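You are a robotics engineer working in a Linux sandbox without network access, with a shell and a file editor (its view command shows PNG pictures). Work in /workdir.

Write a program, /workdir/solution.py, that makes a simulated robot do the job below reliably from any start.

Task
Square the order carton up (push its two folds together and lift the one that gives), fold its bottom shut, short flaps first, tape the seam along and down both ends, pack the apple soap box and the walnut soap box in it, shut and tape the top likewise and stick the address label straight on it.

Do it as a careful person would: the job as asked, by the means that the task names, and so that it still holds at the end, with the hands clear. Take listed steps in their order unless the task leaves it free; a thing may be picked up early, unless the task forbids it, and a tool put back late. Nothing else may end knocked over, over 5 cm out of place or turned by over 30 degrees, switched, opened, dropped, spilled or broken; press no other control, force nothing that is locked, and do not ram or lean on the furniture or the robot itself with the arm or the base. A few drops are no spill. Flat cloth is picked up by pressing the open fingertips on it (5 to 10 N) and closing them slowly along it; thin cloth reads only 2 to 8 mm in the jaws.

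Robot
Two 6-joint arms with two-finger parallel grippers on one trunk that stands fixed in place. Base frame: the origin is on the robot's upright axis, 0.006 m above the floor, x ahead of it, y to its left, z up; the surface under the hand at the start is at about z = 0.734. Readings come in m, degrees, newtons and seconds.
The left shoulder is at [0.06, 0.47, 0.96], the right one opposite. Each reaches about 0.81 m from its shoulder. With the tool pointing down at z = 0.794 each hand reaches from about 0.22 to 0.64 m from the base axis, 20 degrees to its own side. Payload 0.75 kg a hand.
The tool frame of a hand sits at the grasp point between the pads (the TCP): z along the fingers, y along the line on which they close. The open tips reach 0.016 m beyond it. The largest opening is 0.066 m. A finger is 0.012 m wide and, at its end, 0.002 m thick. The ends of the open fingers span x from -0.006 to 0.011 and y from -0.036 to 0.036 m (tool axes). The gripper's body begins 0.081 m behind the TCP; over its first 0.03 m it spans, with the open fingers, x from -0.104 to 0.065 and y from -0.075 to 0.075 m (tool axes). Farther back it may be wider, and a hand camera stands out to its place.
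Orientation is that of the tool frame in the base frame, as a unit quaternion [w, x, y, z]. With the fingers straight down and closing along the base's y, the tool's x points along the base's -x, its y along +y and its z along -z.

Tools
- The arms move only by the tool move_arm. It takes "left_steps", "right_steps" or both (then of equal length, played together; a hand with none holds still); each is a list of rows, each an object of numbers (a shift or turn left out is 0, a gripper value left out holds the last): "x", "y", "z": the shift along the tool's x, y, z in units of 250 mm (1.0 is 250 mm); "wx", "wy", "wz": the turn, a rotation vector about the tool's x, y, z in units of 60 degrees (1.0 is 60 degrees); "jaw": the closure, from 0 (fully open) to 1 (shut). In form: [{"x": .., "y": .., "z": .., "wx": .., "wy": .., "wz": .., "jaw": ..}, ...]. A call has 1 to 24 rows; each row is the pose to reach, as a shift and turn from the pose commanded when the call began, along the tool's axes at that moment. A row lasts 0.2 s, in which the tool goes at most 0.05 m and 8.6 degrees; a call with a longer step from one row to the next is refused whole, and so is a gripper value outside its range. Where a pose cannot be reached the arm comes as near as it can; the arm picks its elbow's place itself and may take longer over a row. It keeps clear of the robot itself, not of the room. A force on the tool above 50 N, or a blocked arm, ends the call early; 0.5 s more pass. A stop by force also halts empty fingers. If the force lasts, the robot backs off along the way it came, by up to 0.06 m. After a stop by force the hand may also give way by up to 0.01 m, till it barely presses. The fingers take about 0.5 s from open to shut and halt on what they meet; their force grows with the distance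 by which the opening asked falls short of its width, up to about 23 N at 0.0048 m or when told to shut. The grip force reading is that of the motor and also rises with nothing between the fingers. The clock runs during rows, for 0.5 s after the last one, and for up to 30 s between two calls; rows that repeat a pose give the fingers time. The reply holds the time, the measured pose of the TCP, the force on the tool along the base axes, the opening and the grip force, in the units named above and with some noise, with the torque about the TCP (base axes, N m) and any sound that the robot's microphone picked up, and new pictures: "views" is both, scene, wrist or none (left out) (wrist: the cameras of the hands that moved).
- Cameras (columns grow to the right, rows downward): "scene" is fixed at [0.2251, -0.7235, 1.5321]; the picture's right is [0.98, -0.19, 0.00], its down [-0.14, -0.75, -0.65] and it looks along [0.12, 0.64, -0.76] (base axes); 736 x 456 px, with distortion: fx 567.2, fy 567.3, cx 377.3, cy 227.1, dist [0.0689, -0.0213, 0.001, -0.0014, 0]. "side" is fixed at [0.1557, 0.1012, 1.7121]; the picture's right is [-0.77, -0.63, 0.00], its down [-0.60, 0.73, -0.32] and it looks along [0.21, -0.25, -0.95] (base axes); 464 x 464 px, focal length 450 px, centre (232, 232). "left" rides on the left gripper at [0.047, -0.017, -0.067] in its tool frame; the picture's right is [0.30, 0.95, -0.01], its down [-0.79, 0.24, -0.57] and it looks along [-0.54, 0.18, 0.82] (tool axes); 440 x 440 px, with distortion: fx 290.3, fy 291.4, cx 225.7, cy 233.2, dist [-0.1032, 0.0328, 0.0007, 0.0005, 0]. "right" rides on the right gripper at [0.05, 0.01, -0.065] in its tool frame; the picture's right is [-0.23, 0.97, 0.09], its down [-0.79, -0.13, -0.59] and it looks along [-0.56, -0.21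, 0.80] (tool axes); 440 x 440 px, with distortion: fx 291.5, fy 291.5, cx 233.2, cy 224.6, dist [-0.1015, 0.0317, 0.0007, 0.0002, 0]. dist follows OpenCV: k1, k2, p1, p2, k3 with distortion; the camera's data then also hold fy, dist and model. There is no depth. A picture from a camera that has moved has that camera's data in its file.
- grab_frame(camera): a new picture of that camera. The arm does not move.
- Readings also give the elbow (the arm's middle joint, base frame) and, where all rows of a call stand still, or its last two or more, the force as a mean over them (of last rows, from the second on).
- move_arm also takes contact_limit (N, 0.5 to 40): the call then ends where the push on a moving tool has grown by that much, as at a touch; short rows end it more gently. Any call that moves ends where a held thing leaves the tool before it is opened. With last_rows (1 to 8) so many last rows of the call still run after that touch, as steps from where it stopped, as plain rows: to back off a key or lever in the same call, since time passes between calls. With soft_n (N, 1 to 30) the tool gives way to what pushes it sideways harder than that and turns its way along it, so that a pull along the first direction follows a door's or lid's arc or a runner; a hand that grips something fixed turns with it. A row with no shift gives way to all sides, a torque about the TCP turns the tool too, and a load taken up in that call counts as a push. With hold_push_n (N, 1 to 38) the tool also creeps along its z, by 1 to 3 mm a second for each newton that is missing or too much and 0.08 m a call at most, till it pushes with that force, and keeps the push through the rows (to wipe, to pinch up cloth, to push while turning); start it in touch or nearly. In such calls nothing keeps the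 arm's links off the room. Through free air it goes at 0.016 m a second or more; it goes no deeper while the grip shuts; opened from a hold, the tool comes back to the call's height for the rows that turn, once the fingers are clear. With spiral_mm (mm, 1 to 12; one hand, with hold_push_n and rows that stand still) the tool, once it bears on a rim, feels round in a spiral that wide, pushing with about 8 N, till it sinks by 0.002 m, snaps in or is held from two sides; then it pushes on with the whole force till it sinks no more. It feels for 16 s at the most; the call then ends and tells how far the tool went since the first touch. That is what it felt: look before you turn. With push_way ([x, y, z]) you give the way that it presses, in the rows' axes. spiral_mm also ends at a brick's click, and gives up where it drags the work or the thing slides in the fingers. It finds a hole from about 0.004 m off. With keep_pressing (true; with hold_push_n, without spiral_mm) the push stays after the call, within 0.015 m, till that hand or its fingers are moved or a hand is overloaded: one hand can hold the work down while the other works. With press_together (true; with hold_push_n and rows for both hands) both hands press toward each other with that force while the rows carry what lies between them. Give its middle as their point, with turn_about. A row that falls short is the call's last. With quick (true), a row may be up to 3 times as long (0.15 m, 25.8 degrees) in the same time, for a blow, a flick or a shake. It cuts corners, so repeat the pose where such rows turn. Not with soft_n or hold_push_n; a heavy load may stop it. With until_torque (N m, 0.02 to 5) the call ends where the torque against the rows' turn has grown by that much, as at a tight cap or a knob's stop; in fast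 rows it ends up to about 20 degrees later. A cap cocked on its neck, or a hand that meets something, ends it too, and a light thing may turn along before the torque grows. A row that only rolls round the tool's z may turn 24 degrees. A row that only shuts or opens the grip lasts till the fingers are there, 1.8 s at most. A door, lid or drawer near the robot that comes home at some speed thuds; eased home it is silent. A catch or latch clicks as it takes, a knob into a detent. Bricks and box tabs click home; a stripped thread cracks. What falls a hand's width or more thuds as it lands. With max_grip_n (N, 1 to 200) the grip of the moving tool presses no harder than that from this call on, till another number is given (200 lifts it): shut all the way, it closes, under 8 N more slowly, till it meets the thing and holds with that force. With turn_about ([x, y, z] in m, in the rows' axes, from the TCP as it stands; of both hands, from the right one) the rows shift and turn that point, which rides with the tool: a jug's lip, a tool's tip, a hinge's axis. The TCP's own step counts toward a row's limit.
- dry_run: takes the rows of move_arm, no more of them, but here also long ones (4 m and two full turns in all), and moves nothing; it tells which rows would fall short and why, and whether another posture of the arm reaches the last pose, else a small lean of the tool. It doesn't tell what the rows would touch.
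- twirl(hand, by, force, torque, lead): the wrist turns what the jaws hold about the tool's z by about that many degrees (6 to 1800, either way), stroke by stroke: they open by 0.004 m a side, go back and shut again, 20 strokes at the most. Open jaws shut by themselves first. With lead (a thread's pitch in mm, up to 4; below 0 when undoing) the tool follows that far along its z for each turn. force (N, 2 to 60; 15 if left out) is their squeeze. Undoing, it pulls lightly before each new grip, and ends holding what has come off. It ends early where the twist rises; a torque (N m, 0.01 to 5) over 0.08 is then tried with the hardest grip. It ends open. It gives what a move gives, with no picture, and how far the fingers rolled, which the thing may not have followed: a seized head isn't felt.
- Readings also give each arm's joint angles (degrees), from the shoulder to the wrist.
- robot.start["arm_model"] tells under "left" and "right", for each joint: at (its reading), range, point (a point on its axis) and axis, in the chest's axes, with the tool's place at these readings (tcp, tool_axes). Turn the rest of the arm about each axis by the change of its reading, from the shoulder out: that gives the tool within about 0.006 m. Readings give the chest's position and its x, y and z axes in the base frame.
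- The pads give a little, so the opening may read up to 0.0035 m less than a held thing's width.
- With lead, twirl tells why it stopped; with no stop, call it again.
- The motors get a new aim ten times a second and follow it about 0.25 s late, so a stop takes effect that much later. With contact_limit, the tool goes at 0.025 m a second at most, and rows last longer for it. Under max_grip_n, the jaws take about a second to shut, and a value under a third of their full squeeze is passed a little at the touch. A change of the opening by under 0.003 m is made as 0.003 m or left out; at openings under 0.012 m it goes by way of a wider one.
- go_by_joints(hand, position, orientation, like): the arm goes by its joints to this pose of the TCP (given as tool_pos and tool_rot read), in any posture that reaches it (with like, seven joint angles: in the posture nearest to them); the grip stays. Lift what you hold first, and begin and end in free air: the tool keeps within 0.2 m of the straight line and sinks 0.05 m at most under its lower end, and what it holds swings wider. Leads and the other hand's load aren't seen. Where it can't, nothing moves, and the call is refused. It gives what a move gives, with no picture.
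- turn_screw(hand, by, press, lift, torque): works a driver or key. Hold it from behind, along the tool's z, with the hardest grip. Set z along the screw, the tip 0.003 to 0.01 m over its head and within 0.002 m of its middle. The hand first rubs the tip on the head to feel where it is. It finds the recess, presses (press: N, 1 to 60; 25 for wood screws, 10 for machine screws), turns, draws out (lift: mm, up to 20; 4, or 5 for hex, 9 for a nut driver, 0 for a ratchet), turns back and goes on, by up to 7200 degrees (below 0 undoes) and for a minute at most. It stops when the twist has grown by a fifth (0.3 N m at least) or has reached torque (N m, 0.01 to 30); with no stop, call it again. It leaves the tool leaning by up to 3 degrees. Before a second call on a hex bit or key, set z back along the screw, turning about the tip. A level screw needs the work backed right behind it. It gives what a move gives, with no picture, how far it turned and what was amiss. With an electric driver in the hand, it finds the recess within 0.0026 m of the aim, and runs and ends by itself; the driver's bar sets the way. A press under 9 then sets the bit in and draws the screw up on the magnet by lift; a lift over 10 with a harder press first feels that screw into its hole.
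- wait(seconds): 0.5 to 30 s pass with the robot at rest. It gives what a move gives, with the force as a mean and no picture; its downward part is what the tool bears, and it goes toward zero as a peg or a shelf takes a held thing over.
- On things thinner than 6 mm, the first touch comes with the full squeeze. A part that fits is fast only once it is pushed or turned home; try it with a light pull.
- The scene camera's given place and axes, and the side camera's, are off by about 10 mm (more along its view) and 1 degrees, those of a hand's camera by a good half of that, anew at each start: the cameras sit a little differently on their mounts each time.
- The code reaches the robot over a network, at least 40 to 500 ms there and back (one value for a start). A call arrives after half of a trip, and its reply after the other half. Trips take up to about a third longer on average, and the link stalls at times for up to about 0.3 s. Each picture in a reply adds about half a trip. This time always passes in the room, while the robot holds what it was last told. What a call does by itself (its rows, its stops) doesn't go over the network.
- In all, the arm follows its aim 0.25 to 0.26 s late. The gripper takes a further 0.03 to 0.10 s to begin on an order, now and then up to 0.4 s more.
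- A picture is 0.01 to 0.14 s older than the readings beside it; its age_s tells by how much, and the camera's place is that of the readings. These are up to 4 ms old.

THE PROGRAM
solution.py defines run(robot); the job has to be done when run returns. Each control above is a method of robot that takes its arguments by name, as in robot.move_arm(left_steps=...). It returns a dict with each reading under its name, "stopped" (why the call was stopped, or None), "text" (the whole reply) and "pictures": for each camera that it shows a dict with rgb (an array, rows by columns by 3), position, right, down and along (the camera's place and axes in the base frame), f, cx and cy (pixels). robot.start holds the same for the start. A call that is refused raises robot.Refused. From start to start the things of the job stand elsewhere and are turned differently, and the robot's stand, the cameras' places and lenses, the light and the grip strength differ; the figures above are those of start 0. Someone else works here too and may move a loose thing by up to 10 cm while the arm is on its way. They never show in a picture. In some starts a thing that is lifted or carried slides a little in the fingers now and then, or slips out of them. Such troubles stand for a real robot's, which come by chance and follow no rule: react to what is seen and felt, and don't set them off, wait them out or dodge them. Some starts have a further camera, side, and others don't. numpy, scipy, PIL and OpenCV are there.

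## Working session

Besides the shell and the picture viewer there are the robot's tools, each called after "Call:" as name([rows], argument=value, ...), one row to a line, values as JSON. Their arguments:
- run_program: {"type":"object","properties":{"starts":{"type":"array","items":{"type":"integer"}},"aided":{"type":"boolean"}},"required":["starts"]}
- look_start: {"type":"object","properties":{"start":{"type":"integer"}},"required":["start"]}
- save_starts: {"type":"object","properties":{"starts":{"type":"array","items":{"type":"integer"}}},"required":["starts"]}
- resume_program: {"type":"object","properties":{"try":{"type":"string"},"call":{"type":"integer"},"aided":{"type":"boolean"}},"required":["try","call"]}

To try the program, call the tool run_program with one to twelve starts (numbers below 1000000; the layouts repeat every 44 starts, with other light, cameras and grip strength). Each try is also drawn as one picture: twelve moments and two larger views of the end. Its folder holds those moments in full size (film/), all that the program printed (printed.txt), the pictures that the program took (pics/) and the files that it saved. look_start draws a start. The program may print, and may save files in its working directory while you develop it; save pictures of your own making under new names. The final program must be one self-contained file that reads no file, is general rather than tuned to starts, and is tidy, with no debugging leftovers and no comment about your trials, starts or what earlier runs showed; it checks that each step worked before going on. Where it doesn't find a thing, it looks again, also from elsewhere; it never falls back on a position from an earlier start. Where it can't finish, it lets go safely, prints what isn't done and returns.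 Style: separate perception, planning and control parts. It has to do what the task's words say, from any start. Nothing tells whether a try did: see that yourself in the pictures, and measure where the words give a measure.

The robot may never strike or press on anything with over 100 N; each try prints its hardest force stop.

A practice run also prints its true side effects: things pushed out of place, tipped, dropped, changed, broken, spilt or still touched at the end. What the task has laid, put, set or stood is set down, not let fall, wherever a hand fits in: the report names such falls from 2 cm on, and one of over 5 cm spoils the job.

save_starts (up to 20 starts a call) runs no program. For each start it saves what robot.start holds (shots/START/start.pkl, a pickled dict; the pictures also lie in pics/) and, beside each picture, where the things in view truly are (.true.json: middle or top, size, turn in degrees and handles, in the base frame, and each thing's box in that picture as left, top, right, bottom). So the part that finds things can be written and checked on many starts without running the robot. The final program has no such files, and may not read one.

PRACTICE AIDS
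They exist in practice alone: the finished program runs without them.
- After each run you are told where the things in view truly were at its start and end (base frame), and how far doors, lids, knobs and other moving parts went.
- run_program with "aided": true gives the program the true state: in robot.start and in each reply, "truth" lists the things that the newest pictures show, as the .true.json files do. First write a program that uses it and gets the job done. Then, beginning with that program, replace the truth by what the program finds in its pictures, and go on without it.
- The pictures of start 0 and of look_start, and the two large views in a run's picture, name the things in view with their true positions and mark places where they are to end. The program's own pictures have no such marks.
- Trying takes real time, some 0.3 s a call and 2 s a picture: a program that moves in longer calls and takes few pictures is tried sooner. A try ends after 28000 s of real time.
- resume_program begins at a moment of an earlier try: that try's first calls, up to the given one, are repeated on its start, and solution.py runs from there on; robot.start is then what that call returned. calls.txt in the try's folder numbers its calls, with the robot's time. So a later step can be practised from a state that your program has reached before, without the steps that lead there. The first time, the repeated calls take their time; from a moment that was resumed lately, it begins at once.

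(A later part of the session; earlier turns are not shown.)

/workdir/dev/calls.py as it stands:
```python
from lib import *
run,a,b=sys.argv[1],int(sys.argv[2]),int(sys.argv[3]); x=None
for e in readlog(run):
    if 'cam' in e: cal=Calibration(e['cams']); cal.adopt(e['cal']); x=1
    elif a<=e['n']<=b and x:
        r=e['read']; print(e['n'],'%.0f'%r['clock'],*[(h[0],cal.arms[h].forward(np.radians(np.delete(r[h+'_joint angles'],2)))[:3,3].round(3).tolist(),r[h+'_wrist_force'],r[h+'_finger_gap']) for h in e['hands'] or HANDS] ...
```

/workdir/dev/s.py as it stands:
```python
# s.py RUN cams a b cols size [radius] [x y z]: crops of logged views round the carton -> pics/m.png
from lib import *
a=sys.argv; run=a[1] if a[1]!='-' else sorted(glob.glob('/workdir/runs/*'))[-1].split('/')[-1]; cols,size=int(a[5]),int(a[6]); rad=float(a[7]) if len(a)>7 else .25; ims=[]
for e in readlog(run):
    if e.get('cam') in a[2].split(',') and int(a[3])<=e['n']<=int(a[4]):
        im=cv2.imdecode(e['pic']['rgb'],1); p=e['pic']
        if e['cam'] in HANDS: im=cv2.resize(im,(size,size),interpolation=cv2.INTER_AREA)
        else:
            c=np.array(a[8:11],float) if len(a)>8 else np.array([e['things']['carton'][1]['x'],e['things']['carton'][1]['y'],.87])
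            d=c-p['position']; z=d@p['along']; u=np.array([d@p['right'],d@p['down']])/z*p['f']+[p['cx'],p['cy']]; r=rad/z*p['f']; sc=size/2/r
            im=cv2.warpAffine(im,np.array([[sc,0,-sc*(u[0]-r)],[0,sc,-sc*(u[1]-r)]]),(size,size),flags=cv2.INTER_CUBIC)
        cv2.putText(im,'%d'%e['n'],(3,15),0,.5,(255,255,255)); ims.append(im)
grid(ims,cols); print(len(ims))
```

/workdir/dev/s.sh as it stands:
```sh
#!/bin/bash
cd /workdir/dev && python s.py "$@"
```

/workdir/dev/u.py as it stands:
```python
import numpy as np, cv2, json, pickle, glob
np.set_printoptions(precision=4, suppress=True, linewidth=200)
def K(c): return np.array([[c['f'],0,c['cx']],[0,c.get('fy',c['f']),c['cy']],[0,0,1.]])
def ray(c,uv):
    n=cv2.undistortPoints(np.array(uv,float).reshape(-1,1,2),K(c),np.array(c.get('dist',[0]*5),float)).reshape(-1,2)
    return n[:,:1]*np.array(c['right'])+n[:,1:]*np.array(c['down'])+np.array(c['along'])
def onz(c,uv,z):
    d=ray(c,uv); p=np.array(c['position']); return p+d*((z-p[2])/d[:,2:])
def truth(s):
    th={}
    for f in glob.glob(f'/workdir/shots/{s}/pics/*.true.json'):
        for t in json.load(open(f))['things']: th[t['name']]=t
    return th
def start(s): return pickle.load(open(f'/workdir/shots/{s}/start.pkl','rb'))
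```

View /workdir/pics/m.png

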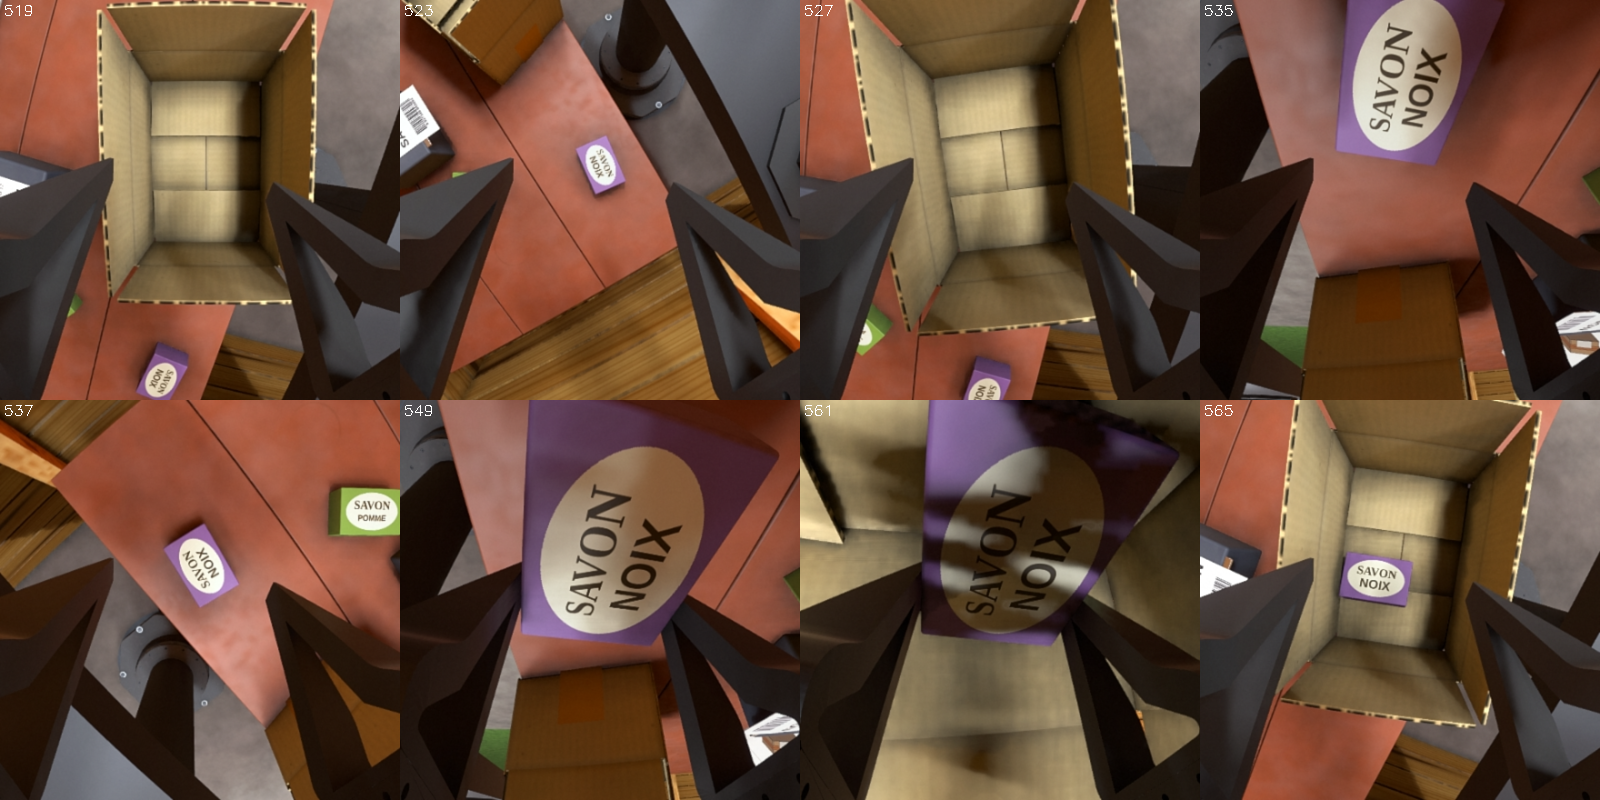

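```bash
cd /workdir && awk '/===== 10/,0' runs/086_start80/dbg.txt | cut -c1-250 | grep -v "see feeder" | head -90
```

```text
418 715s ===== 10 fold the top's short flaps
418 715s fold the flaps {'styles': {'left': (-1, 20, 0), 'right': (1, 20, 0)}} 2.246
424 722s   see carton {'x': 0.369, 'y': -0.021, 'yaw': 108.3, 'table': 0.739, 'below': 90.0, 'corner': 89.8, 'flap0': 0.6, 'flap1': 0.3, 'flap2': 2.9, 'flap3': -1.6} agr [(0.61, 84), (0.51, 156), (0.4, 106), (0.36, 133)] res 0.61 err [-1.  7. -2.] 0.
424 722s   see carton {'x': 0.369, 'y': -0.021, 'yaw': 108.3, 'table': 0.739, 'below': 90.0, 'corner': 89.8, 'flap0': 0.6, 'flap1': 0.3, 'flap2': 2.9, 'flap3': -1.6} agr [(0.61, 84), (0.51, 156), (0.4, 106), (0.36, 133)] res 0.61 err [-1.  7. -2.] 0.
430 736s   see carton {'x': 0.369, 'y': -0.021, 'yaw': 108.1, 'table': 0.739, 'below': 90.0, 'corner': 90.0, 'flap0': 0.6, 'flap1': 0.6, 'flap2': 0.2, 'flap3': 0.0} agr [(0.56, 297), (0.6, 326), (0.53, 164)] res 0.58 err [-1.  7. -2.] 0.1
439 753s    l [0.344 0.058 0.904] err [0. 0. 0.] 1deg F [-6.4, 10.9, 2.7] gap 0.034
439 753s    r [ 0.397 -0.1    0.905] err [ 2. -1.  1.] 1deg F [-4.2, -9.7, 2.8] gap 0.035
441 753s   >>  Kbf=91 fbf=91 lbf=94 ltf=25 lw=90 rbf=94 rtf=23 ('order ca', [0.444, -0.004, 0.794], -72.0, 90)
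441 753s   spread 0.002
444 765s    l [0.339 0.058 0.819] err [-4. -2. -3.] 1deg F [8.9, -17.6, -3.9] gap 0.014
444 765s    r [ 0.386 -0.097  0.817] err [-9.  4. -5.] 1deg F [1.6, 14.1, 3.7] gap 0.015
446 765s   >>  Kbf=90 fbf=90 lbf=92 ltf=156 lw=90 rbf=92 rtf=156 ('order ca', [0.44, -0.004, 0.794], -72.0, 90)
451 768s   see carton {'x': 0.368, 'y': -0.02, 'yaw': 108.9, 'table': 0.739, 'below': 90.0, 'corner': 89.6, 'flap0': 0.7, 'flap1': 95.3, 'flap2': -0.4, 'flap3': 93.5} agr [(0.61, 77), (0.61, 119), (0.34, 99), (0.41, 126)] res 0.71 err [-1.  8. -2.] 0
451 768s flaps [ 0.669 95.    -0.413 90.   ]
451 768s   >>  Kbf=90 fbf=90 lbf=91 ltf=93 lw=90 rbf=91 rtf=93 ('order ca', [0.442, -0.004, 0.794], -72.0, 90)
451 768s CK 11
451 768s ===== 11 shut and tape the top
451 768s move the carton {'styles': {'left': (np.int64(150), 12, 33), 'right': (np.int64(180), 12, 52)}} 3.96
457 790s   see carton {'x': 0.366, 'y': -0.021, 'yaw': 108.4, 'table': 0.739, 'below': 90.0, 'corner': 89.7, 'flap0': 0.1, 'flap1': 90.4, 'flap2': 0.6, 'flap3': 92.4} agr [(0.63, 314), (0.62, 232), (0.56, 91), (0.32, 63)] res 0.48 err [-2.  7. -2.] 0
461 797s   spread -0.002
462 798s   spread -0.002
463 802s   spread -0.003
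464 804s   spread -0.003
469 806s   see carton {'x': 0.414, 'y': -0.098, 'yaw': 137.3, 'table': 0.739, 'below': 90.0, 'corner': 89.6, 'flap0': 0.0, 'flap1': 91.1, 'flap2': 0.3, 'flap3': 92.9} agr [(0.72, 256), (0.71, 263), (0.48, 96), (0.51, 84)] res 0.57 err [-2.  7. -2.] 0
469 806s fold the flaps {'styles': {'left': (-1, 15, 30), 'right': (1, 40, 15)}} 1.891
476 820s   see carton {'x': 0.416, 'y': -0.098, 'yaw': 137.3, 'table': 0.739, 'below': 90.0, 'corner': 89.8, 'flap0': 0.9, 'flap1': 93.2, 'flap2': 0.2, 'flap3': 93.6} agr [(0.71, 126), (0.72, 212), (0.68, 118), (0.49, 73)] res 0.79 err [-1.  7. -2.] 
481 828s    l [ 0.442 -0.058  0.911] err [3. 1. 3.] 0deg F [-0.7, 10.4, 7.7] gap 0.034
481 828s    r [ 0.358 -0.167  0.866] err [3. 1. 1.] 1deg F [-5.6, -5.9, -0.4] gap 0.0
483 828s   >>  Kbf=90 fbf=90 ftf=27 ltf=93 lw=90 rbf=90 rtf=93 ('order ca', [0.468, -0.049, 0.794], -43.0, 90)
483 828s   spread 0.001
485 837s    l [ 0.418 -0.08   0.866] err [2. 4. 5.] 1deg F [-2.3, 6.1, 21.8] gap 0.034
485 837s    r [ 0.358 -0.165  0.866] err [4. 2. 2.] 1deg F [0.0, -1.4, 2.1] gap 0.0
487 837s   >>  Kbf=90 fbf=90 ftf=90 ltf=93 lw=90 rbf=90 rtf=93 ('order ca', [0.467, -0.046, 0.794], -43.0, 90)
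492 840s   see carton {'x': 0.415, 'y': -0.097, 'yaw': 137.4, 'table': 0.739, 'below': 90.0, 'corner': 89.5, 'flap0': 53.6, 'flap1': 93.1, 'flap2': 0.7, 'flap3': 92.1} agr [(0.73, 101), (0.62, 153), (0.51, 124), (0.26, 106)] res 0.73 err [ 1.  5. -2.
492 840s flaps [52.5   93.104  0.    92.064]
492 840s   >>  Kbf=90 fbf=90 ftf=52 ltf=93 lw=90 rbf=90 rtf=93 ('order ca', [0.467, -0.046, 0.794], -43.0, 90)
492 840s fold the flaps {'styles': {'left': (-1, 30, 30), 'right': (1, 30, 0)}} 1.536
498 847s   see carton {'x': 0.412, 'y': -0.096, 'yaw': 138.4, 'table': 0.739, 'below': 90.0, 'corner': 89.0, 'flap0': 52.7, 'flap1': 89.5, 'flap2': 0.7, 'flap3': 93.5} agr [(0.72, 258), (0.67, 222), (0.47, 41), (0.34, 167)] res 0.81 err [-3.  6. -2.]
507 859s    l [ 0.469 -0.023  0.831] err [ 1.  3. -2.] 0deg F [8.7, -0.3, 1.5] gap 0.0
507 859s    r [ 0.38  -0.132  0.914] err [1. 0. 1.] 0deg F [-6.8, -7.9, 6.2] gap 0.034
509 859s   >>  Kbf=90 Ktf=24 fbf=90 ftf=52 ltf=93 lw=90 rbf=90 rtf=93 ('order ca', [0.466, -0.047, 0.794], -42.0, 90)
509 859s   spread 0.003
511 867s    l [ 0.465 -0.026  0.83 ] err [-3. -0. -3.] 1deg F [-4.1, 3.1, 0.7] gap 0.0
511 867s    r [ 0.402 -0.107  0.867] err [1. 0. 1.] 0deg F [1.6, 2.3, 11.3] gap 0.033
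513 867s   >>  Kbf=90 Ktf=90 fbf=90 ftf=52 ltf=93 lw=90 rbf=90 rtf=93 ('order ca', [0.466, -0.047, 0.794], -42.0, 90)
518 870s   see carton {'x': 0.411, 'y': -0.1, 'yaw': 137.8, 'table': 0.739, 'below': 90.0, 'corner': 89.9, 'flap0': 52.2, 'flap1': 91.2, 'flap2': 53.8, 'flap3': 95.8} agr [(0.69, 253), (0.69, 208), (0.62, 60), (0.43, 157)] res 0.85 err [-1.  5. -2.] 
518 870s flaps [52.5   91.216 55.    95.819]
518 870s   >>  Kbf=90 Ktf=52 fbf=90 ftf=52 ltf=93 lw=90 rbf=90 rtf=93 ('order ca', [0.464, -0.048, 0.794], -42.0, 90)
520 877s CK long11
520 877s take the gun {'lean': 42, 'turn': 0} 0.432
525 884s   see gun {'x': 0.497, 'y': -0.473, 'yaw': -16.4, 'table': 0.739, 'cost': 0.0} agr [(0.78, 158), (0.78, 100), (0.31, 117)] res 0.97 err [-4.  8. -3.] 0.6
542 913s held -0.034 0.032 42.455 -0.015 [array([  0.65, 102.  ]), array([ 0.34, 18.  ]), array([0.39, 2.  ])] 0.6665
542 913s   true middle [0. 8. 4.]
542 913s hold the flaps down {'along': 0.065, 'aside': 0, 'lean': 25, 'swing': 0, 'roll': 1} 0.334
546 918s   see carton {'x': 0.41, 'y': -0.1, 'yaw': 138.5, 'table': 0.739, 'below': 90.0, 'corner': 89.6, 'flap0': 53.3, 'flap1': 91.2, 'flap2': 53.0, 'flap3': 93.2} agr [(0.76, 176), (0.82, 90), (0.38, 189)] res 0.70 err [-3.  6. -2.] 0.5
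554 926s   see carton {'x': 0.41, 'y': -0.1, 'yaw': 137.6, 'table': 0.739, 'below': 90.0, 'corner': 90.2, 'flap0': 89.9, 'flap1': 89.8, 'flap2': 89.6, 'flap3': 90.7} agr [(0.72, 183), (0.68, 116), (0.29, 87)] res 0.76 err [-0.  5. -2.] 0.6
558 930s !  rip, rip
559 934s !  rip
559 939s   roller 1 [-82.  17.  -2.] behind -0.009 pull 1.2
560 939s !  rip, rip, rip
560 943s   roller 2 [-19.  20.   1.] behind -0.001 pull 1.2
563 943s   >>  Ktf=91 ftf=91 ltf=100 lw=90 rtf=99 ('order ca', [0.462, -0.048, 0.794], -43.0, 90)
570 955s !  rip, rip, rip
571 960s !  rip
571 964s   roller 3 [134.   1.  -0.] behind 0.002 pull 1.2
572 967s   roller 4 [137.  -2.  -2.] behind 0.043 pull 1.2
573 968s   roller 4 [138.  -3.  -3.] behind 0.042 pull 3.2
574 969s   roller 4 [142. -10.  -0.] behind 0.035 pull 5.2
575 970s   roller 4 [142. -10.  -0.] behind 0.035 pull 7.2
576 971s   roller 4 [143. -12.  -1.] behind 0.033 pull 9.2
576 971s TROUBLE Trouble("the tape gun's roller doesn't get on") ['shut', 'tape', 'roll']
578 971s   >>  Ktf=91 ftf=91 ltf=100 lw=90 rtf=99 ('order ca', [0.462, -0.048, 0.794], -43.0, 90)
584 982s !  snap
594 1005s   see carton {'x': 0.408, 'y': -0.098, 'yaw': 137.6, 'table': 0.739, 'below': 90.0, 'corner': 90.2, 'flap0': 90.5, 'flap1': 89.2, 'flap2': 86.1, 'flap3': 90.5} agr [(0.62, 324), (0.62, 243)] res 0.70 err [-2.  7. -2.] 0.6
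596 1005s   see gun {'x': 0.496, 'y': -0.474, 'yaw': -15.7, 'table': 0.739, 'cost': 0.0} agr [(0.81, 180), (0.79, 180)] res 1.00 err [-4.  8. -3.] 1.3
598 1005s astray []
598 1005s CK 11r1
598 1005s CK long11
598 1005s take the gun {'lean': 42, 'turn': 0} 0.419
603 1015s   see gun {'x': 0.496, 'y': -0.474, 'yaw': -15.8, 'table': 0.739, 'cost': 0.0} agr [(0.8, 164), (0.79, 107), (0.26, 117)] res 0.98 err [-4.  8. -3.] 1.2
617 1040s held -0.036 0.03 43.023 -0.016 [array([ 0.65, 89.  ]), array([ 0.42, 18.  ]), array([0., 0.])] 0.5713
617 1040s   true middle [-1.  6.  3.]
617 1040s hold the flaps down {'along': 0.065, 'aside': 0, 'lean': 25, 'swing': 0, 'roll': 1} 0.265
621 1044s   see carton {'x': 0.41, 'y': -0.098, 'yaw': 137.5, 'table': 0.739, 'below': 90.0, 'corner': 90.3, 'flap0': 89.5, 'flap1': 92.7, 'flap2': 89.2, 'flap3': 91.1} agr [(0.61, 207), (0.75, 92), (0.33, 150)] res 0.69 err [-1.  7. -2.] 0.5
629 1052s   see carton {'x': 0.414, 'y': -0.105, 'yaw': 137.8, 'table': 0.739, 'below': 90.0, 'corner': 92.3, 'flap0': 90.6, 'flap1': 89.9, 'flap2': 91.2, 'flap3': 89.9} agr [(0.62, 176), (0.66, 120), (0.17, 79)] res 0.57 err [-3.  5. -2.] 0.8
631 1054s !  rip, rip
632 1058s !  rip
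632 1063s   roller 1 [-82.  16.  -3.] behind -0.01 pull 1.2
633 1063s !  rip, rip, rip
633 1068s   roller 2 [-16.  18.  -0.] behind -0.004 pull 1.2
```

```bash
cd /workdir && cat src/66_skills2.py
```

```text
def wall_for(hand, carton, walls):
    """Of two opposite walls, the one on this hand's side."""
    return max(walls, key=lambda wall: carton.walls()[wall, 1, 1] * Arm(hand).sign)


def handling(carton, styles, goal, turn=0, height=0.0, higher=0.0):
    """The open fingertips squeeze the end walls and bring the carton to the goal: along the table, or else lifted to a
    height and turned over about the line between them.

    A hand's style is the slant of the line through its two fingertips, and its tilt about that line at the start and
    at the end; tilted by more than some 15 degrees, fingertips still push, but don't grip.
    Phases: squeeze; lift; turn; set down; off.
    """
    slack = 0.0
    if isinstance(carton, LyingCarton):  # the squeeze brings leaning walls upright
        slack, carton = 0.8 * WIDTH * abs(cos(carton.corner)), carton.changed(corner=90)
    middle, place, axis, solids, grips = carton.middle[:3, 3], goal.middle[:3, 3], seam_of(carton)[1], carton.solids(), []
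    wanted = (0.1 + goal.table - np.array([middle[2], place[2]])).clip(0, (0.018, 0.012) if turn else (0.027, 0))
    for hand, (slant, *tilts) in styles.items():  # off the middle of the wall, where the hand would be too near the table
        raised = (wanted + (0, higher * (1 - 0.5 * abs(sin(slant))))) @ [UP, UP @ rotation(axis, turn)]
        wall = shifted(carton.walls()[wall_for(hand, carton, SHORT)], raised)
        grips.append((wall @ pose(-0.004 * Y, spin(1, np.radians(slant)) @ axes(Y, X)), tilts))
    swivel = azimuth(seam_of(goal)[1]) - azimuth(axis)

    def key(part, above=0.0, clear=0.0, high=0.0):
        turned_over = about(middle, UP, part * swivel) @ about(middle, axis, part * turn)
        lift = carton.table + max(above - solids.at(turned_over).corners()[..., 2].min(), high - middle[2])
        moved, T = shifted(turned_over, part * (place - middle) * [1, 1, 0] + lift * UP), []
        for grip, tilts in grips:
            tilt = np.interp(part, (0, 1), tilts)
            T.append(moved @ backed(backed(grip, clear + 0.007 * abs(sin(tilt))) @ pose(R=spin(1, np.radians(tilt))), TIP))
        return dict(T=T, force=[(moved @ grip)[:3, 2] * (0 if clear else 12 if turn else 9) for grip, _ in grips], work=solids.at(moved))

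    cost = goal.cost + height + 10 * higher + sum((first ** 2 + last ** 2) / 3000 + 0.3 * abs(sin(slant)) for slant, first, last in styles.values())
    motion = Motion(styles, gap=0.056 if turn else OPEN, **key(0, clear=0.025 + slack), cost=cost)
    motion.to(**key(0, clear=0.003), step=0.01).to(**key(0), rows=6).to(rows=2).then()
    above = 0.025 * bool(turn)
    motion.to(**key(0, above), step=0.005).then()
    for part in np.linspace(0, 1, abs(turn) // 20 + 3):
        motion.to(**key(part, above, high=height), step=0.01, turn=4 if turn else 2.5)
    motion.then().to(**key(1, above), step=0.01).to(**key(1, 0.001), step=0.004).then()
    return motion.to(**key(1, clear=0.002), rows=6).to(**key(1, clear=0.025), step=0.012)


LIFTING = dict(make=handling, styles=list(product((0, 40, 140, 180, 220, 320), (-9, 9), (-9, 9))), height=(0.15, 0.21))
STANDING_UP = dict(LIFTING, turn=[90], higher=(0, 0.028))
PUSHING = dict(make=handling, styles=[(slant, way * first, way * last) for slant, way in product(np.add.outer((0, 180), spread(30, 15)).flat, (1, -1))
                                      for first, last in product((12, 33, 52), repeat=2)])


def shoving(carton, far, lean, roll):
    """The right fingertips push the lying carton to the left by its end wall. Phases: down; push; off."""
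    u, v = carton.T[:3, :2].T
    touch = tool_at(carton.place + (LENGTH / 2 + 0.008) * u + 0.04 * UP, axes(leaning(u, lean), roll * v))
    motion = Motion("right", shifted(touch, 0.04 * (UP + u)), OPEN, carton.solids()).by(-0.04 * UP).then().to(touch, step=0.008)
    return motion.by(-far * u, step=0.008, carry=True).then().by(0.03 * u).by(0.04 * UP)


SHOVING = dict(make=shoving, lean=(35, 45, 55), roll=(1, -1))


def folding(carton, styles, flaps, hard=1.0):
    """A hand lays its outer pad on a flap and folds it in. The other one does the same with the opposite flap, or else
    backs that wall up with its shut fingers.

    The short flaps are pressed far into the carton, so that they spring back to level. A hand's style is its roll, and
    its lean outward and along the crease. Phases: down; begin to fold; fold; ease off.
    """
    short, gap = flaps[0] in SHORT, 0.034

    def key(angle, part=1.0, clear=0.0, above=0.0):
        T, forces, gaps = [], [], []
        bend = max(angle, min(*carton.flaps[list(flaps)], 85))
        lever = np.interp(bend, (100, 140), (0.05, 0.037)) if short else 0.054
        for hand, (roll, lean, sideways) in styles.items():
            wall = wall_for(hand, carton, SHORT if short else LONG)
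            crease, inward, _, hinge = carton.hinges()[wall, :3].T
            onto, along = cos(bend) * inward - sin(bend) * UP, sin(bend) * inward + cos(bend) * UP
            force = part * hard * (0.2 if short else 0.36) / lever * (onto - 0.45 * cos(bend) * along * (len(flaps) == 1))
            if wall in flaps:
                spot, lean = hinge + lever * along - (0.003 + clear) * onto, np.interp(bend, (100, 140), (lean, 2))
            else:
                spot, force = hinge + (0.012 if carton.flaps[wall] < 10 else -0.02) * UP - (0.006 + clear) * inward, max(force @ inward, 0) * inward
            R = rotation(np.cross(UP, crease) * np.sign(crease @ Y) * -Arm(hand).sign, sideways) @ axes(leaning(-inward, lean), roll * inward)
            gaps.append(gap * (wall in flaps))
            T.append(tool_at(spot + above * UP, R, -roll * gaps[-1] / 2))
            forces.append(force)
        return dict(T=T, force=forces, gap=gaps, work=carton.folded(flaps, bend).solids())

    motion = Motion(styles, **key(0, 0, 0.012, 0.05), cost=sum(0.01 * (lean + abs(sideways)) for _, lean, sideways in styles.values()))
    motion.to(**key(0, 0, 0.012), step=0.012).then().to(**key(0, 0), rows=3).to(**key(10), rows=5).to(**key(25), rows=3).then()
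    for angle in range(30, 101 if short else 91, 10):
        motion.to(**key(angle), rows=2)
    if short:
        gap = 0.016
        for angle in (110, 125, 140, 152):
            motion.to(**key(angle), rows=3)
    motion.then()
    for angle, part in ((135, 0.6), (115, 0.3), (90, 0)) if short else ((70, 0.4), (52, 0)):
        motion.to(**key(angle, part), rows=3)
    return motion.to(**key(angle, 0, 0.008)).by(0.055 * UP)


FOLDING = {SHORT: dict(make=folding, flaps=[SHORT], styles=list(product((1, -1), (20, 28), (0, -8, 8)))),
           **{(flap,): dict(make=folding, flaps=[(flap,)], styles=list(product((1, -1), (15, 30, 40), (0, 15, 30, 40)))) for flap in range(4)}}


def seam_of(carton):
    """The middle of the shut carton's top, and the way along its seam to the left."""
    return carton.middle[:3, 3] + (HEIGHT + CARD) / 2 * UP, carton.T[:3, 0] * np.sign(carton.T[1, 0])


def holding(carton, along, aside, lean, swing, roll):
    """The left fingertips press the carton's top down: astride the seam, or aside from it. Phases: on; off."""
    top, ahead = seam_of(carton)
    out = rotation(UP, -swing) @ ahead
    touch = tool_at(top + along * ahead + aside * np.cross(ahead, UP) + 0.007 * UP, axes(leaning(out, lean), roll * np.cross(out, UP)))
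    motion = Motion("left", shifted(touch, (0.03 if aside else 0.075) * UP), 0.034 if aside else OPEN, carton.folded().solids(), cost=0.005 * lean)
    for angle in () if aside else (48, 60, 75):
        motion.to(shifted(touch, 0.058 * cos(angle) * UP), 2 * (WIDTH / 2 - 0.058 * sin(angle)), -10 * UP * (angle > 50), step=0.008, rows=3)
    motion.to(touch, 0.034, step=0.008).to(force=-17 * UP, rows=4).then()
    return motion.to(force=0, rows=3).by(0.04 * UP, step=0.012)


HOLDING_ASTRIDE = dict(make=holding, along=[0.065], aside=[0], lean=(25, 37), swing=[0], roll=(1, -1))
HOLDING_ASIDE = dict(make=holding, along=(0, 0.03, 0.06), aside=[0.06], lean=(30, 40), swing=(70, 90, 110), roll=(1, -1))


def taking(thing, hand, grip, height, turn=0, cost=0.0):
    """The jaws may stand turned a little against the thing, which then gives way. Phases: down to it; up."""
    grasp = thing.T @ grip
    twisted = about(grasp[:3, 3], UP, turn)
    motion = Motion(hand, shifted(twisted @ grasp, min(height, 0.07) * UP), thing.gap, thing.solids()[:3], cost=cost + 0.05 * abs(turn))
    motion.grip, motion.breadth = grip, thing.breadth
    return motion.to(twisted @ grasp, step=0.012).then().by(height * UP, gap=0, step=0.008, carry=True)


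def laying(thing, hand, grip):
    """Phases: down onto the table; up without it."""
    grasp = thing.T @ grip
    motion = Motion(hand, shifted(grasp, 0.05 * UP), 0, cost=thing.cost)
    motion.load[hand] = thing.solids().at(inverse(grasp)).grown(-0.008)
    return motion.to(shifted(grasp, 0.015 * UP), step=0.012).to(grasp, step=0.004).then().by(0.06 * UP, gap=thing.gap, step=0.012)


def taking_gun(gun, lean, turn):
    return taking(gun, "right", HeldGun(lean).grip, 0.1, turn, 0.2 * abs(lean - 42))


def taping(carton, held, first, last, pull=1.2, firm=5.5):
    """The roller starts on one end wall, goes up it, along the seam and down the other end wall, where the tape is cut.

    The handle's slope (from level and ahead) goes from first to last; pull is the force that unwinds the tape, and firm
    presses it on. The arm is so soft that the roller would leap over the edges, were it not eased off there.
    Phases: onto the wall and a little way up; over the edge; along a part of the seam; on and over the edge; down; cut; off.
    """
    (top, ahead), end, grip, solids = seam_of(carton), LENGTH / 2 + CARD, held.grip, carton.folded().solids()
    depth = 0.045 if carton.below else 0.052  # the top's tape stops short of the bottom's

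    def key(along, down, facing, slope, press=0.0, drag=pull, clear=0.0):
        def direction(degrees):
            return cos(degrees) * ahead + sin(degrees) * UP

        R = axes(np.cross(UP, ahead), direction(slope + 90))
        gun = pose(top + along * ahead - down * UP + (0.0125 + clear) * direction(facing) - R @ Gun.roller, R)
        return dict(T=gun @ grip, force=drag * direction(facing - 90) - press * direction(facing), work=solids)

    motion = Motion("right", gap=0, **key(-end, depth, 180, first, 0, 0, 0.03), cost=0.1 * (abs(first - 90) + abs(last - 28)))
    motion.load["right"] = held.solids()
    motion.to(**key(-end, depth, 180, first, 0, 0), step=0.008).to(**key(-end, depth, 180, first, firm, 0), rows=6).to(rows=2)
    motion.to(**key(-end, depth - 0.014, 180, first, firm), rows=4).then()
    motion.to(**key(-end, 0.014, 180, first, firm), step=0.006).to(**key(-end, 0.003, 180, first, 1.5), rows=6)
    motion.to(**key(0.005 - end, -0.002, 135, first, 0.5), rows=5).to(**key(0.008 - end, -0.002, 90, first), rows=4)
    motion.to(**key(0.022 - end, -0.001, 90, first), rows=4).then()
    motion.to(**key(0.024 - end, 0, 90, first, firm), rows=5).to(**key(-0.02, 0, 90, 85, firm + 1), step=0.008).then()
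    for part in np.arange(1, 9) / 8:
        motion.to(**key(-0.02 + part * (end + 0.005), 0, 90, 85 + part * (last - 85), firm + 0.8 - part), rows=3)
    motion.to(**key(end, 0, 90, last, 2), rows=5).to(**key(end, 0, 60, last, 1), rows=4).to(**key(end + 0.005, 0.011, 35, last), rows=5).then()
    motion.to(**key(end, 0.008, 0, last, 0.5), rows=4).to(**key(end, 0.014, 0, last, 2), rows=4)
    motion.to(**key(end, 0.022, 0, last, firm), rows=4).to(**key(end, depth, 0, last, firm), step=0.006).then()
    for slope in (35, 42, 49, 56):
        motion.to(**key(end, depth, 0, slope, 4.5, 0), turn=2)
    return motion.then().to(**key(end, depth, 0, 56, 0, 0, 0.022), step=0.005).by(0.06 * UP)


TAKING_GUN = dict(make=taking_gun, lean=(42, 35), turn=(0, 7, -7))
TAPING = dict(make=taping, first=(90, 84), last=(28, 34))
PACKING_GRIP = pose((-0.024, 0, 0.027), axes(leaning(X, 12), -Y))  # high and near one end, so that the hand has room in the carton
PACKING_LOAD = Soap(0, 0, 0, 0).solids().at(inverse(PACKING_GRIP))


def taking_soap(soap, end):
    return taking(soap, "left", pose(R=rotation(UP, end)) @ PACKING_GRIP, 0.05)


def packing(carton, hand, slot, side, tilt, entry):
    """The hand leans across the carton and sets the soap down beside its middle. Phases: down; out."""
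    ahead = seam_of(carton)[1]
    across = np.cross(UP, ahead)

    def key(tilt, above):
        T = pose(R=rotation(across, tilt) @ axes(leaning(side * across, 30), side * np.cross(across, UP)))
        soap = PACKING_LOAD.at(T)
        low = np.r_[soap.T[0, :2, 3], soap.corners()[..., 2].min()]
        return shifted(T, carton.place + 0.031 * slot * ahead - 0.021 * side * across + (1.3 * CARD + above) * UP - low)

    way = [key(entry * -Arm(hand).sign, HEIGHT + FLAP + 0.015), key(-tilt * slot, 0.085), key(-tilt * slot, 0)]
    motion = Motion(hand, way[0], 0, cost=0.04 * tilt + 0.005 * entry)
    motion.load[hand], motion.around = PACKING_LOAD.grown(-0.01), carton.solids().grown(-0.002)
    motion.to(way[1], step=0.012, turn=4).to(way[2], step=0.007).then()
    return motion.to(way[1], OPEN, step=0.01).to(way[0], step=0.015)


TAKING_SOAP = dict(make=taking_soap, end=(0, 180))
PACKING = dict(make=packing, side=(1, -1), tilt=(6, 14), entry=(0, 15, 30))


PINCH = 0.014  # how much of the label's length is between the fingers
SAG = 12  # by how many degrees it hangs down from them


def label_grip(swing, roll):
    """The tool's pose on the label, in a frame at the pinched end whose y runs along the label and whose z is its face."""
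    return tool_at((0.03 * sin(swing), PINCH - 0.004 * abs(sin(swing)), 0), axes(heading(90 + swing), roll * UP))


def taking_label(feeder, hand, bend, swing, roll):
    """The fingers come round the label's free end, which they bend up as they shut. Phases: in; up."""
    front = pose((0, Feeder.label_front, Feeder.top + 0.001))
    pinch = feeder.T @ about(apply(front, (PINCH + 0.002) * Y), X, -bend) @ front @ label_grip(swing, roll)
    motion = Motion(hand, shifted(pinch, -0.025 * feeder.T[:3, 1]), 0.04, feeder.solids()[:1], cost=0.03 * bend + 0.01 * abs(swing))
    motion.to(pinch, step=0.006).then().by(0.03 * UP + 0.006 * feeder.T[:3, 1], gap=0, step=0.005)
    return motion.by(0.035 * UP + 0.018 * feeder.T[:3, 1], step=0.005).by(0.05 * UP, step=0.008)


def laying_label(carton, hand, grip, way, bend):
    """The label's free end comes down first, and the rest is lowered after it. Phases: down; fingers off."""
    top, ahead = seam_of(carton)

    def key(height):
        span = np.sqrt(Label.length ** 2 - min(1.1 * height, Label.length * sin(bend + SAG)) ** 2)
        return pose(top - way * ahead * (span - Label.length / 2) + height * UP, axes(UP, way * ahead) @ rotation(X, -bend)) @ grip

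    motion = Motion(hand, key(0.125), 0, carton.solids(), cost=0.02 * abs(bend - 40))
    for height in (0.085, 0.07, 0.055, 0.04, 0.028):
        motion.to(key(height), step=0.005)
    motion.then().by(0.004 * UP, gap=0.016, rows=4)
    return motion.to(backed(motion.keys[-1].T[0], 0.04), step=0.005).by(0.04 * UP)


def pressing(carton, hand, spots, lean, toward, roll):
    """The fingertips dab the top to either side of the seam, at spots (along it, apart). Phases: all but lifting off; off."""
    top, ahead = seam_of(carton)
    R = axes(leaning(toward * ahead, lean), roll * np.cross(ahead, UP))
    motion = Motion(hand, tool_at(top + spots[0][0] * ahead + 0.05 * UP, R), spots[0][1], carton.solids(), cost=0.03 * abs(lean - 22))
    for k, (along, gap) in enumerate(spots):
        motion.to(tool_at(top + along * ahead + 0.012 * UP, R), gap, step=0.012).by(-0.01 * UP, rows=2).to(force=-7 * UP, rows=3).to(rows=2)
        if k == len(spots) - 1:
            motion.then()
        motion.by(0.008 * UP, force=0, rows=3)
    return motion.by(0.04 * UP)


TAKING_LABEL = dict(make=taking_label, hand=["left"], bend=(20, 27, 35, 50), swing=(-50, -25, 0, 25), roll=(1, -1))
LAYING_LABEL = dict(make=laying_label, hand=["left"], way=(1, -1), bend=(30, 40, 50))
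PRESSING = dict(make=pressing, lean=(5, 22, 32), toward=(1, -1), roll=(1, -1))
```

```bash
cd /workdir && python dev/calls.py 086_start80 566 586 | cut -c1-260; dev/s.sh 086_start80 scene,side,left,right 560 596 4 400 0.22; grep -E "see |true middle" runs/086_start80/dbg.txt | awk '{print $1,$4, $(NF-3),$(NF-2),$(NF-1),$NF}' | head -20
```

```text
566 950 ('l', [0.408, -0.008, 0.891], [-8.0, 6.8, 1.5], 0.0341) 
567 951 ('l', [0.409, -0.007, 0.89], [8.7, -7.5, -1.4], 0.0341) 
568 952 ('l', [0.41, -0.007, 0.892], [9.9, -7.9, -2.5], 0.0341) 
569 955 ('l', [0.41, -0.005, 0.857], [6.0, -7.2, 31.3], 0.0341) 
570 960 ('r', [0.23, 0.058, 0.968], [1.6, -6.2, 5.2], 0.022) 
571 964 ('r', [0.206, 0.08, 0.958], [0.0, -8.5, -0.5], 0.022) 
572 967 ('r', [0.193, 0.085, 0.937], [-9.2, 8.3, 12.5], 0.022) 
573 968 ('r', [0.192, 0.086, 0.934], [-10.5, 10.9, 12.8], 0.0223) 
574 969 ('r', [0.189, 0.086, 0.928], [-10.1, 8.7, 13.8], 0.0232) 
575 970 ('r', [0.188, 0.086, 0.926], [-9.9, 11.3, 16.9], 0.0236) 
576 971 ('r', [0.188, 0.087, 0.924], [-8.4, 12.8, 17.8], 0.0239) 
579 973 ('l', [0.41, -0.004, 0.857], [-1.3, 2.7, 2.2], 0.0341) ('r', [0.188, 0.087, 0.926], [-4.8, 4.0, 6.0], 0.0242) 
580 975 ('l', [0.41, 0.014, 0.918], [8.6, -6.8, -1.4], 0.0341) 
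581 977 ('r', [0.179, 0.111, 0.954], [2.3, -11.0, -3.3], 0.0217) 
582 981 ('l', [0.24, 0.481, 1.005], [1.9, -0.1, 3.3], 0.0341) 
583 982 ('l', [0.24, 0.481, 1.005], [2.5, 1.4, 3.6], 0.0341) ('r', [0.179, 0.111, 0.954], [1.3, -6.6, -3.2], 0.0217) 
584 988 ('r', [0.564, -0.217, 1.026], [7.6, 5.7, -6.6], 0.0217) 
585 991 ('r', [0.458, -0.481, 0.821], [0.8, 1.3, -0.5], 0.0217) 
586 992 ('r', [0.457, -0.48, 0.819], [1.3, 0.2, -2.0], 0.0217) 
9
44 carton [-2. 6. -2.] 0.7
56 leaflet (0.29, 7)] res 0.60
56 feeder [-4. 7. -1.] 0.5
56 gun [-3. 5. -2.] 0.2
56 apple [-2. 6. -2.] 0.4
56 walnut [-3. 6. -2.] 0.0
60 walnut [-4. 6. -3.] -0.0
70 walnut [-4. 7. -3.] -0.2
74 apple [-1. 5. -3.] 0.4
74 apple [-1. 5. -3.] 0.4
78 apple [-3. 6. -3.] 0.5
89 apple [-4. 6. -3.] -0.1
97 carton [-4. 8. -3.] 1.2
120 carton [-2. 8. -3.] 0.1
127 carton [-1. 8. -3.] -0.1
141 carton [-0. 2. -3.] 0.1
147 carton [-1. 5. -3.] 1.1
168 carton [-2. 6. -3.] 0.6
175 carton [-3. 8. -3.] -0.2
186 carton 0. 4. -3.] -0.1
```

View /workdir/pics/m.png

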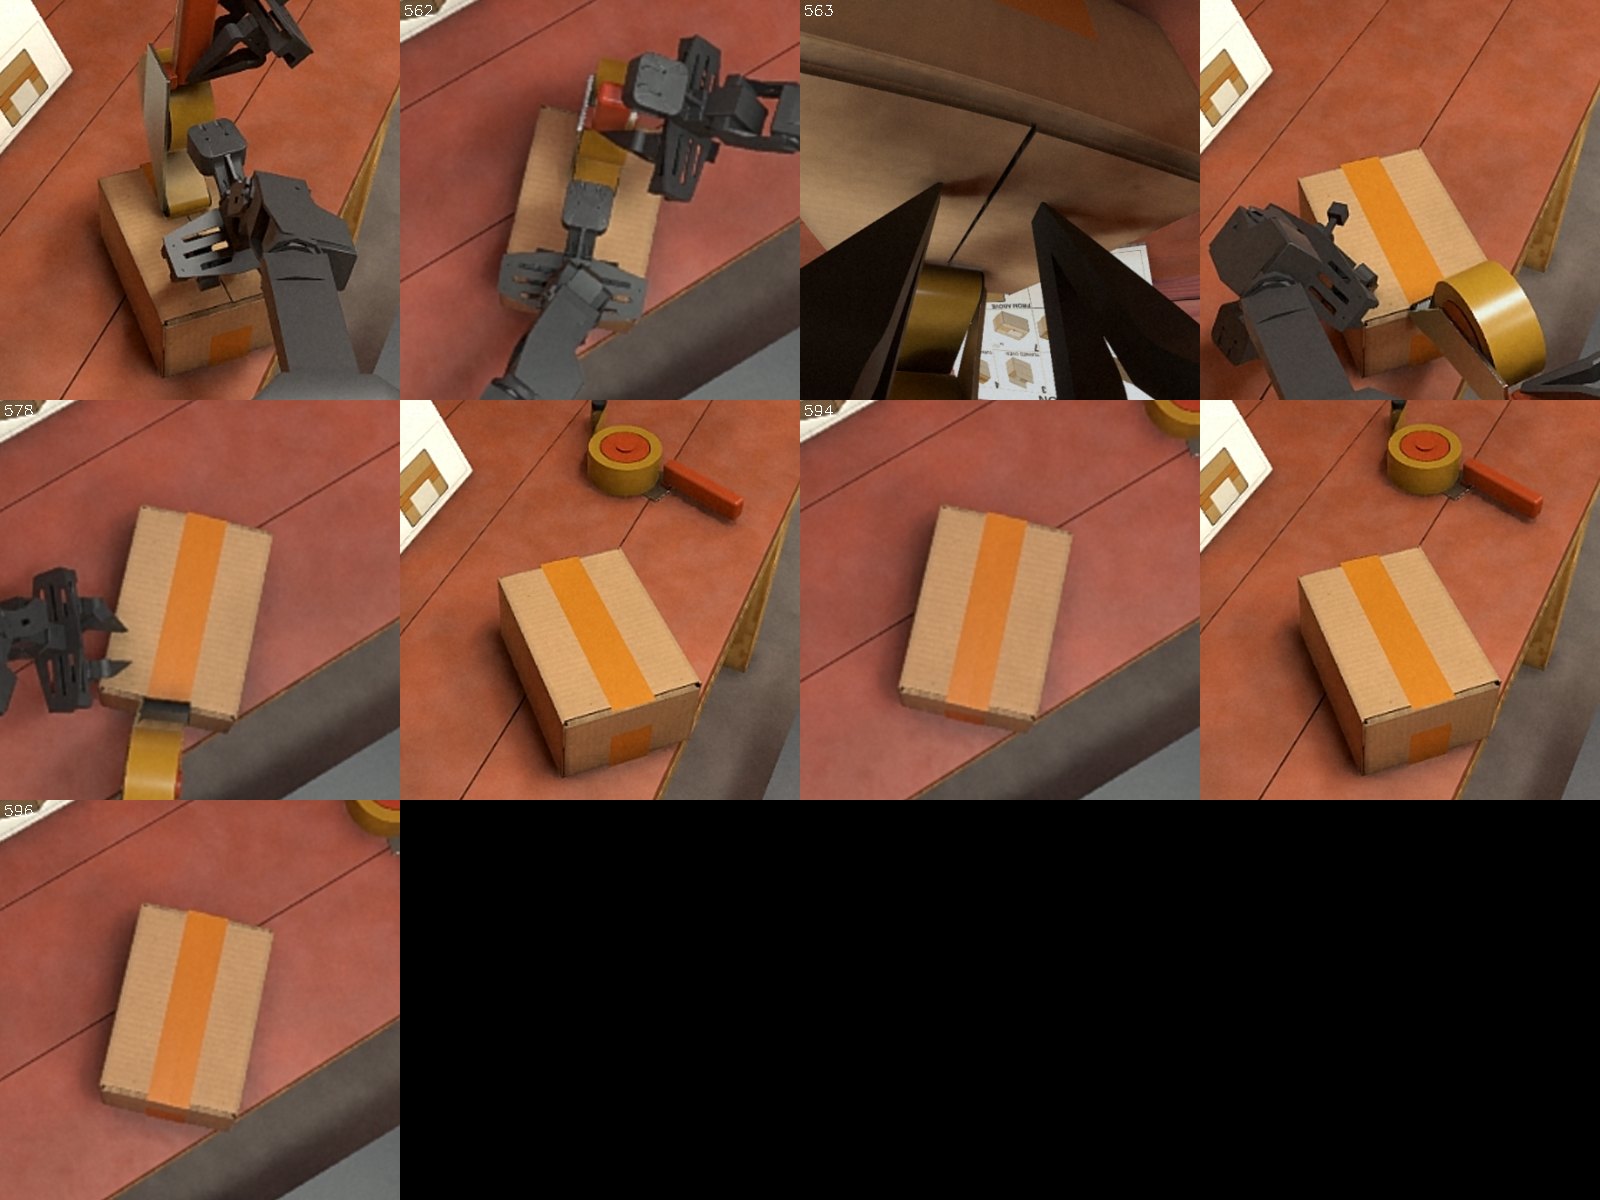

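```bash
cd /workdir && cat dev/lib.py | head -120; sed -n '/^633/,$p' runs/086_start80/dbg.txt | grep -E "roller|s !|TROUBLE|held|true mid" | cut -c1-200
```

```text
import os; os.environ["OMP_NUM_THREADS"]=os.environ["OPENBLAS_NUM_THREADS"]="1"
import sys,glob; sys.path.insert(0,'/workdir/dev')
import pickle,json,time
from u import truth,start
for f in sorted(glob.glob('/workdir/src/*.py')): exec(compile(open(f).read(),f,'exec'))
np.set_printoptions(precision=4, suppress=True, linewidth=220)
def out(n,im): cv2.imwrite('/workdir/pics/'+n+'.png',im[:,:,::-1])
def mkview(cam,pic,rd): return View(cam,pic,{h:np.radians(np.delete(rd[h+'_joint angles'],2)) for h in HANDS},{h:rd[h+'_finger_gap'] for h in HANDS})
def dots(v,*sets,sc=2):
    im=cv2.resize(v.rgb,None,fx=sc,fy=sc,interpolation=cv2.INTER_CUBIC); m=cv2.resize((~v.clear).astype(np.uint8),im.shape[1::-1],interpolation=cv2.INTER_NEAREST)>0; im[m,2]=im[m,2]//2+90
    for P,col in zip(sets,((0,255,0),(0,128,255),(255,255,0))):
        for u in v.project(P):
            if abs(u).max()<3000: cv2.circle(im,tuple((((u+.5)*sc-.5)*8).astype(int)),9,col,-1,cv2.LINE_AA,3)
    return im
def grid(ims,cols,n='m'):
    h=max(i.shape[0] for i in ims); w=max(i.shape[1] for i in ims); W=np.zeros((h*((len(ims)+cols-1)//cols),w*cols,3),np.uint8)
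    for k,i in enumerate(ims): W[h*(k//cols):h*(k//cols)+i.shape[0],w*(k%cols):w*(k%cols)+i.shape[1]]=i
    out(n,W)
def readlog(run):
    L=[]
    with open(glob.glob(f'/workdir/runs/{run}*/log.pkl')[0] if '_' not in str(run) else f'/workdir/runs/{run}/log.pkl','rb') as f:
        while True:
            try: L.append(pickle.load(f))
            except EOFError: return L
def logview(e,x=None):
    cal=Calibration(e['cams']); cal.seats=e.get('seats') or cal.seats; cal.adopt(e['cal'] if x is None else x); v=mkview(e['cam'],dict(e['pic'],rgb=cv2.imdecode(e['pic']['rgb'],1)),e['read']); v.n=e['n']
    v.truth={t['name'].replace('order carton ',''):t for t in e['truth'] or []}; v.cal=cal; v.things={}; v.force=e['force']
    for n,(c,d) in e['things'].items(): t=v.things[n]=object.__new__(globals()[c]); vars(t).update(d)
    return cal.prepare(v)
def logviews(run,a=0,b=9999): return [logview(e) for e in readlog(run) if 'cam' in e and a<=e['n']<=b]
def over(v,*things,size=400,pad=25):
    im=v.rgb.copy(); im[~v.clear,2]=im[~v.clear,2]//2+70; P=np.vstack([t.outline().points[v.sees(t.outline(),t.solids())] for t in things]); u=v.project(P)
    lo,hi=np.clip(u.min(0)-pad,0,v.size-60).astype(int),np.clip(u.max(0)+pad,60,v.size).astype(int); sc=size/(hi-lo).max()
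    im=cv2.warpAffine(im,np.array([[sc,0,-sc*lo[0]],[0,sc,-sc*lo[1]]]),(size,size),flags=cv2.INTER_CUBIC)
    for p in (u-lo)*sc:
        if abs(p).max()<3000: cv2.circle(im,tuple((p*8).astype(int)),7,(0,255,0),-1,cv2.LINE_AA,3)
    return im
import types; sys.modules['sol']=sys.modules[__name__]
exec(open('/workdir/dev/why.py').read())
def D(*a): print(*a)
def loadck(p): return pickle.load(open(glob.glob('/workdir/runs/'+p.replace('/','*/ck_')+'.pkl')[0],'rb'))[2]
def state(s,k=None):
    import mock,__main__; __main__.MJob=mock.MJob
    return pickle.load(open(f'/tmp/mock_{s}_{k}.pkl' if k else f'/tmp/fail_{s}.pkl','rb'))
def truegun(t,guess):
    from scipy.optimize import least_squares
    H=np.array([-.0935,-.0173,0.]); c=np.array(t['centre']); h=np.array(t['handles'][0])
    def res(r):
        R=guess[:3,:3]@Rotation.from_rotvec(r).as_matrix()
        return np.r_[(c+R@H-h)*1e3/.4,(np.degrees(np.arccos(R[2,2]))-t.get('tilt',0))/.3,np.hypot(*R[:2,0])*wrap(azimuth(R[:,0])-t['yaw'])/.3,r]
    R=guess[:3,:3]@Rotation.from_rotvec(least_squares(res,np.zeros(3)).x).as_matrix()
    return pose(c-R@[0,0,.029],R)
633 1063s !  rip, rip, rip
633 1068s   roller 2 [-16.  18.  -0.] behind -0.004 pull 1.2
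641 1078s !  rip, rip, rip
642 1083s !  rip
642 1086s   roller 3 [136.  -1.   1.] behind -0.002 pull 1.2
643 1090s   roller 4 [138.  -4.  -2.] behind 0.041 pull 1.2
644 1091s   roller 4 [138.  -5.  -2.] behind 0.04 pull 3.2
645 1092s   roller 4 [142. -10.  -2.] behind 0.035 pull 5.2
646 1093s   roller 4 [142. -10.  -2.] behind 0.035 pull 7.2
647 1094s   roller 4 [144. -15.  -1.] behind 0.03 pull 9.2
647 1094s TROUBLE Trouble("the tape gun's roller doesn't get on") ['shut', 'tape', 'roll']
653 1101s !  snap
```

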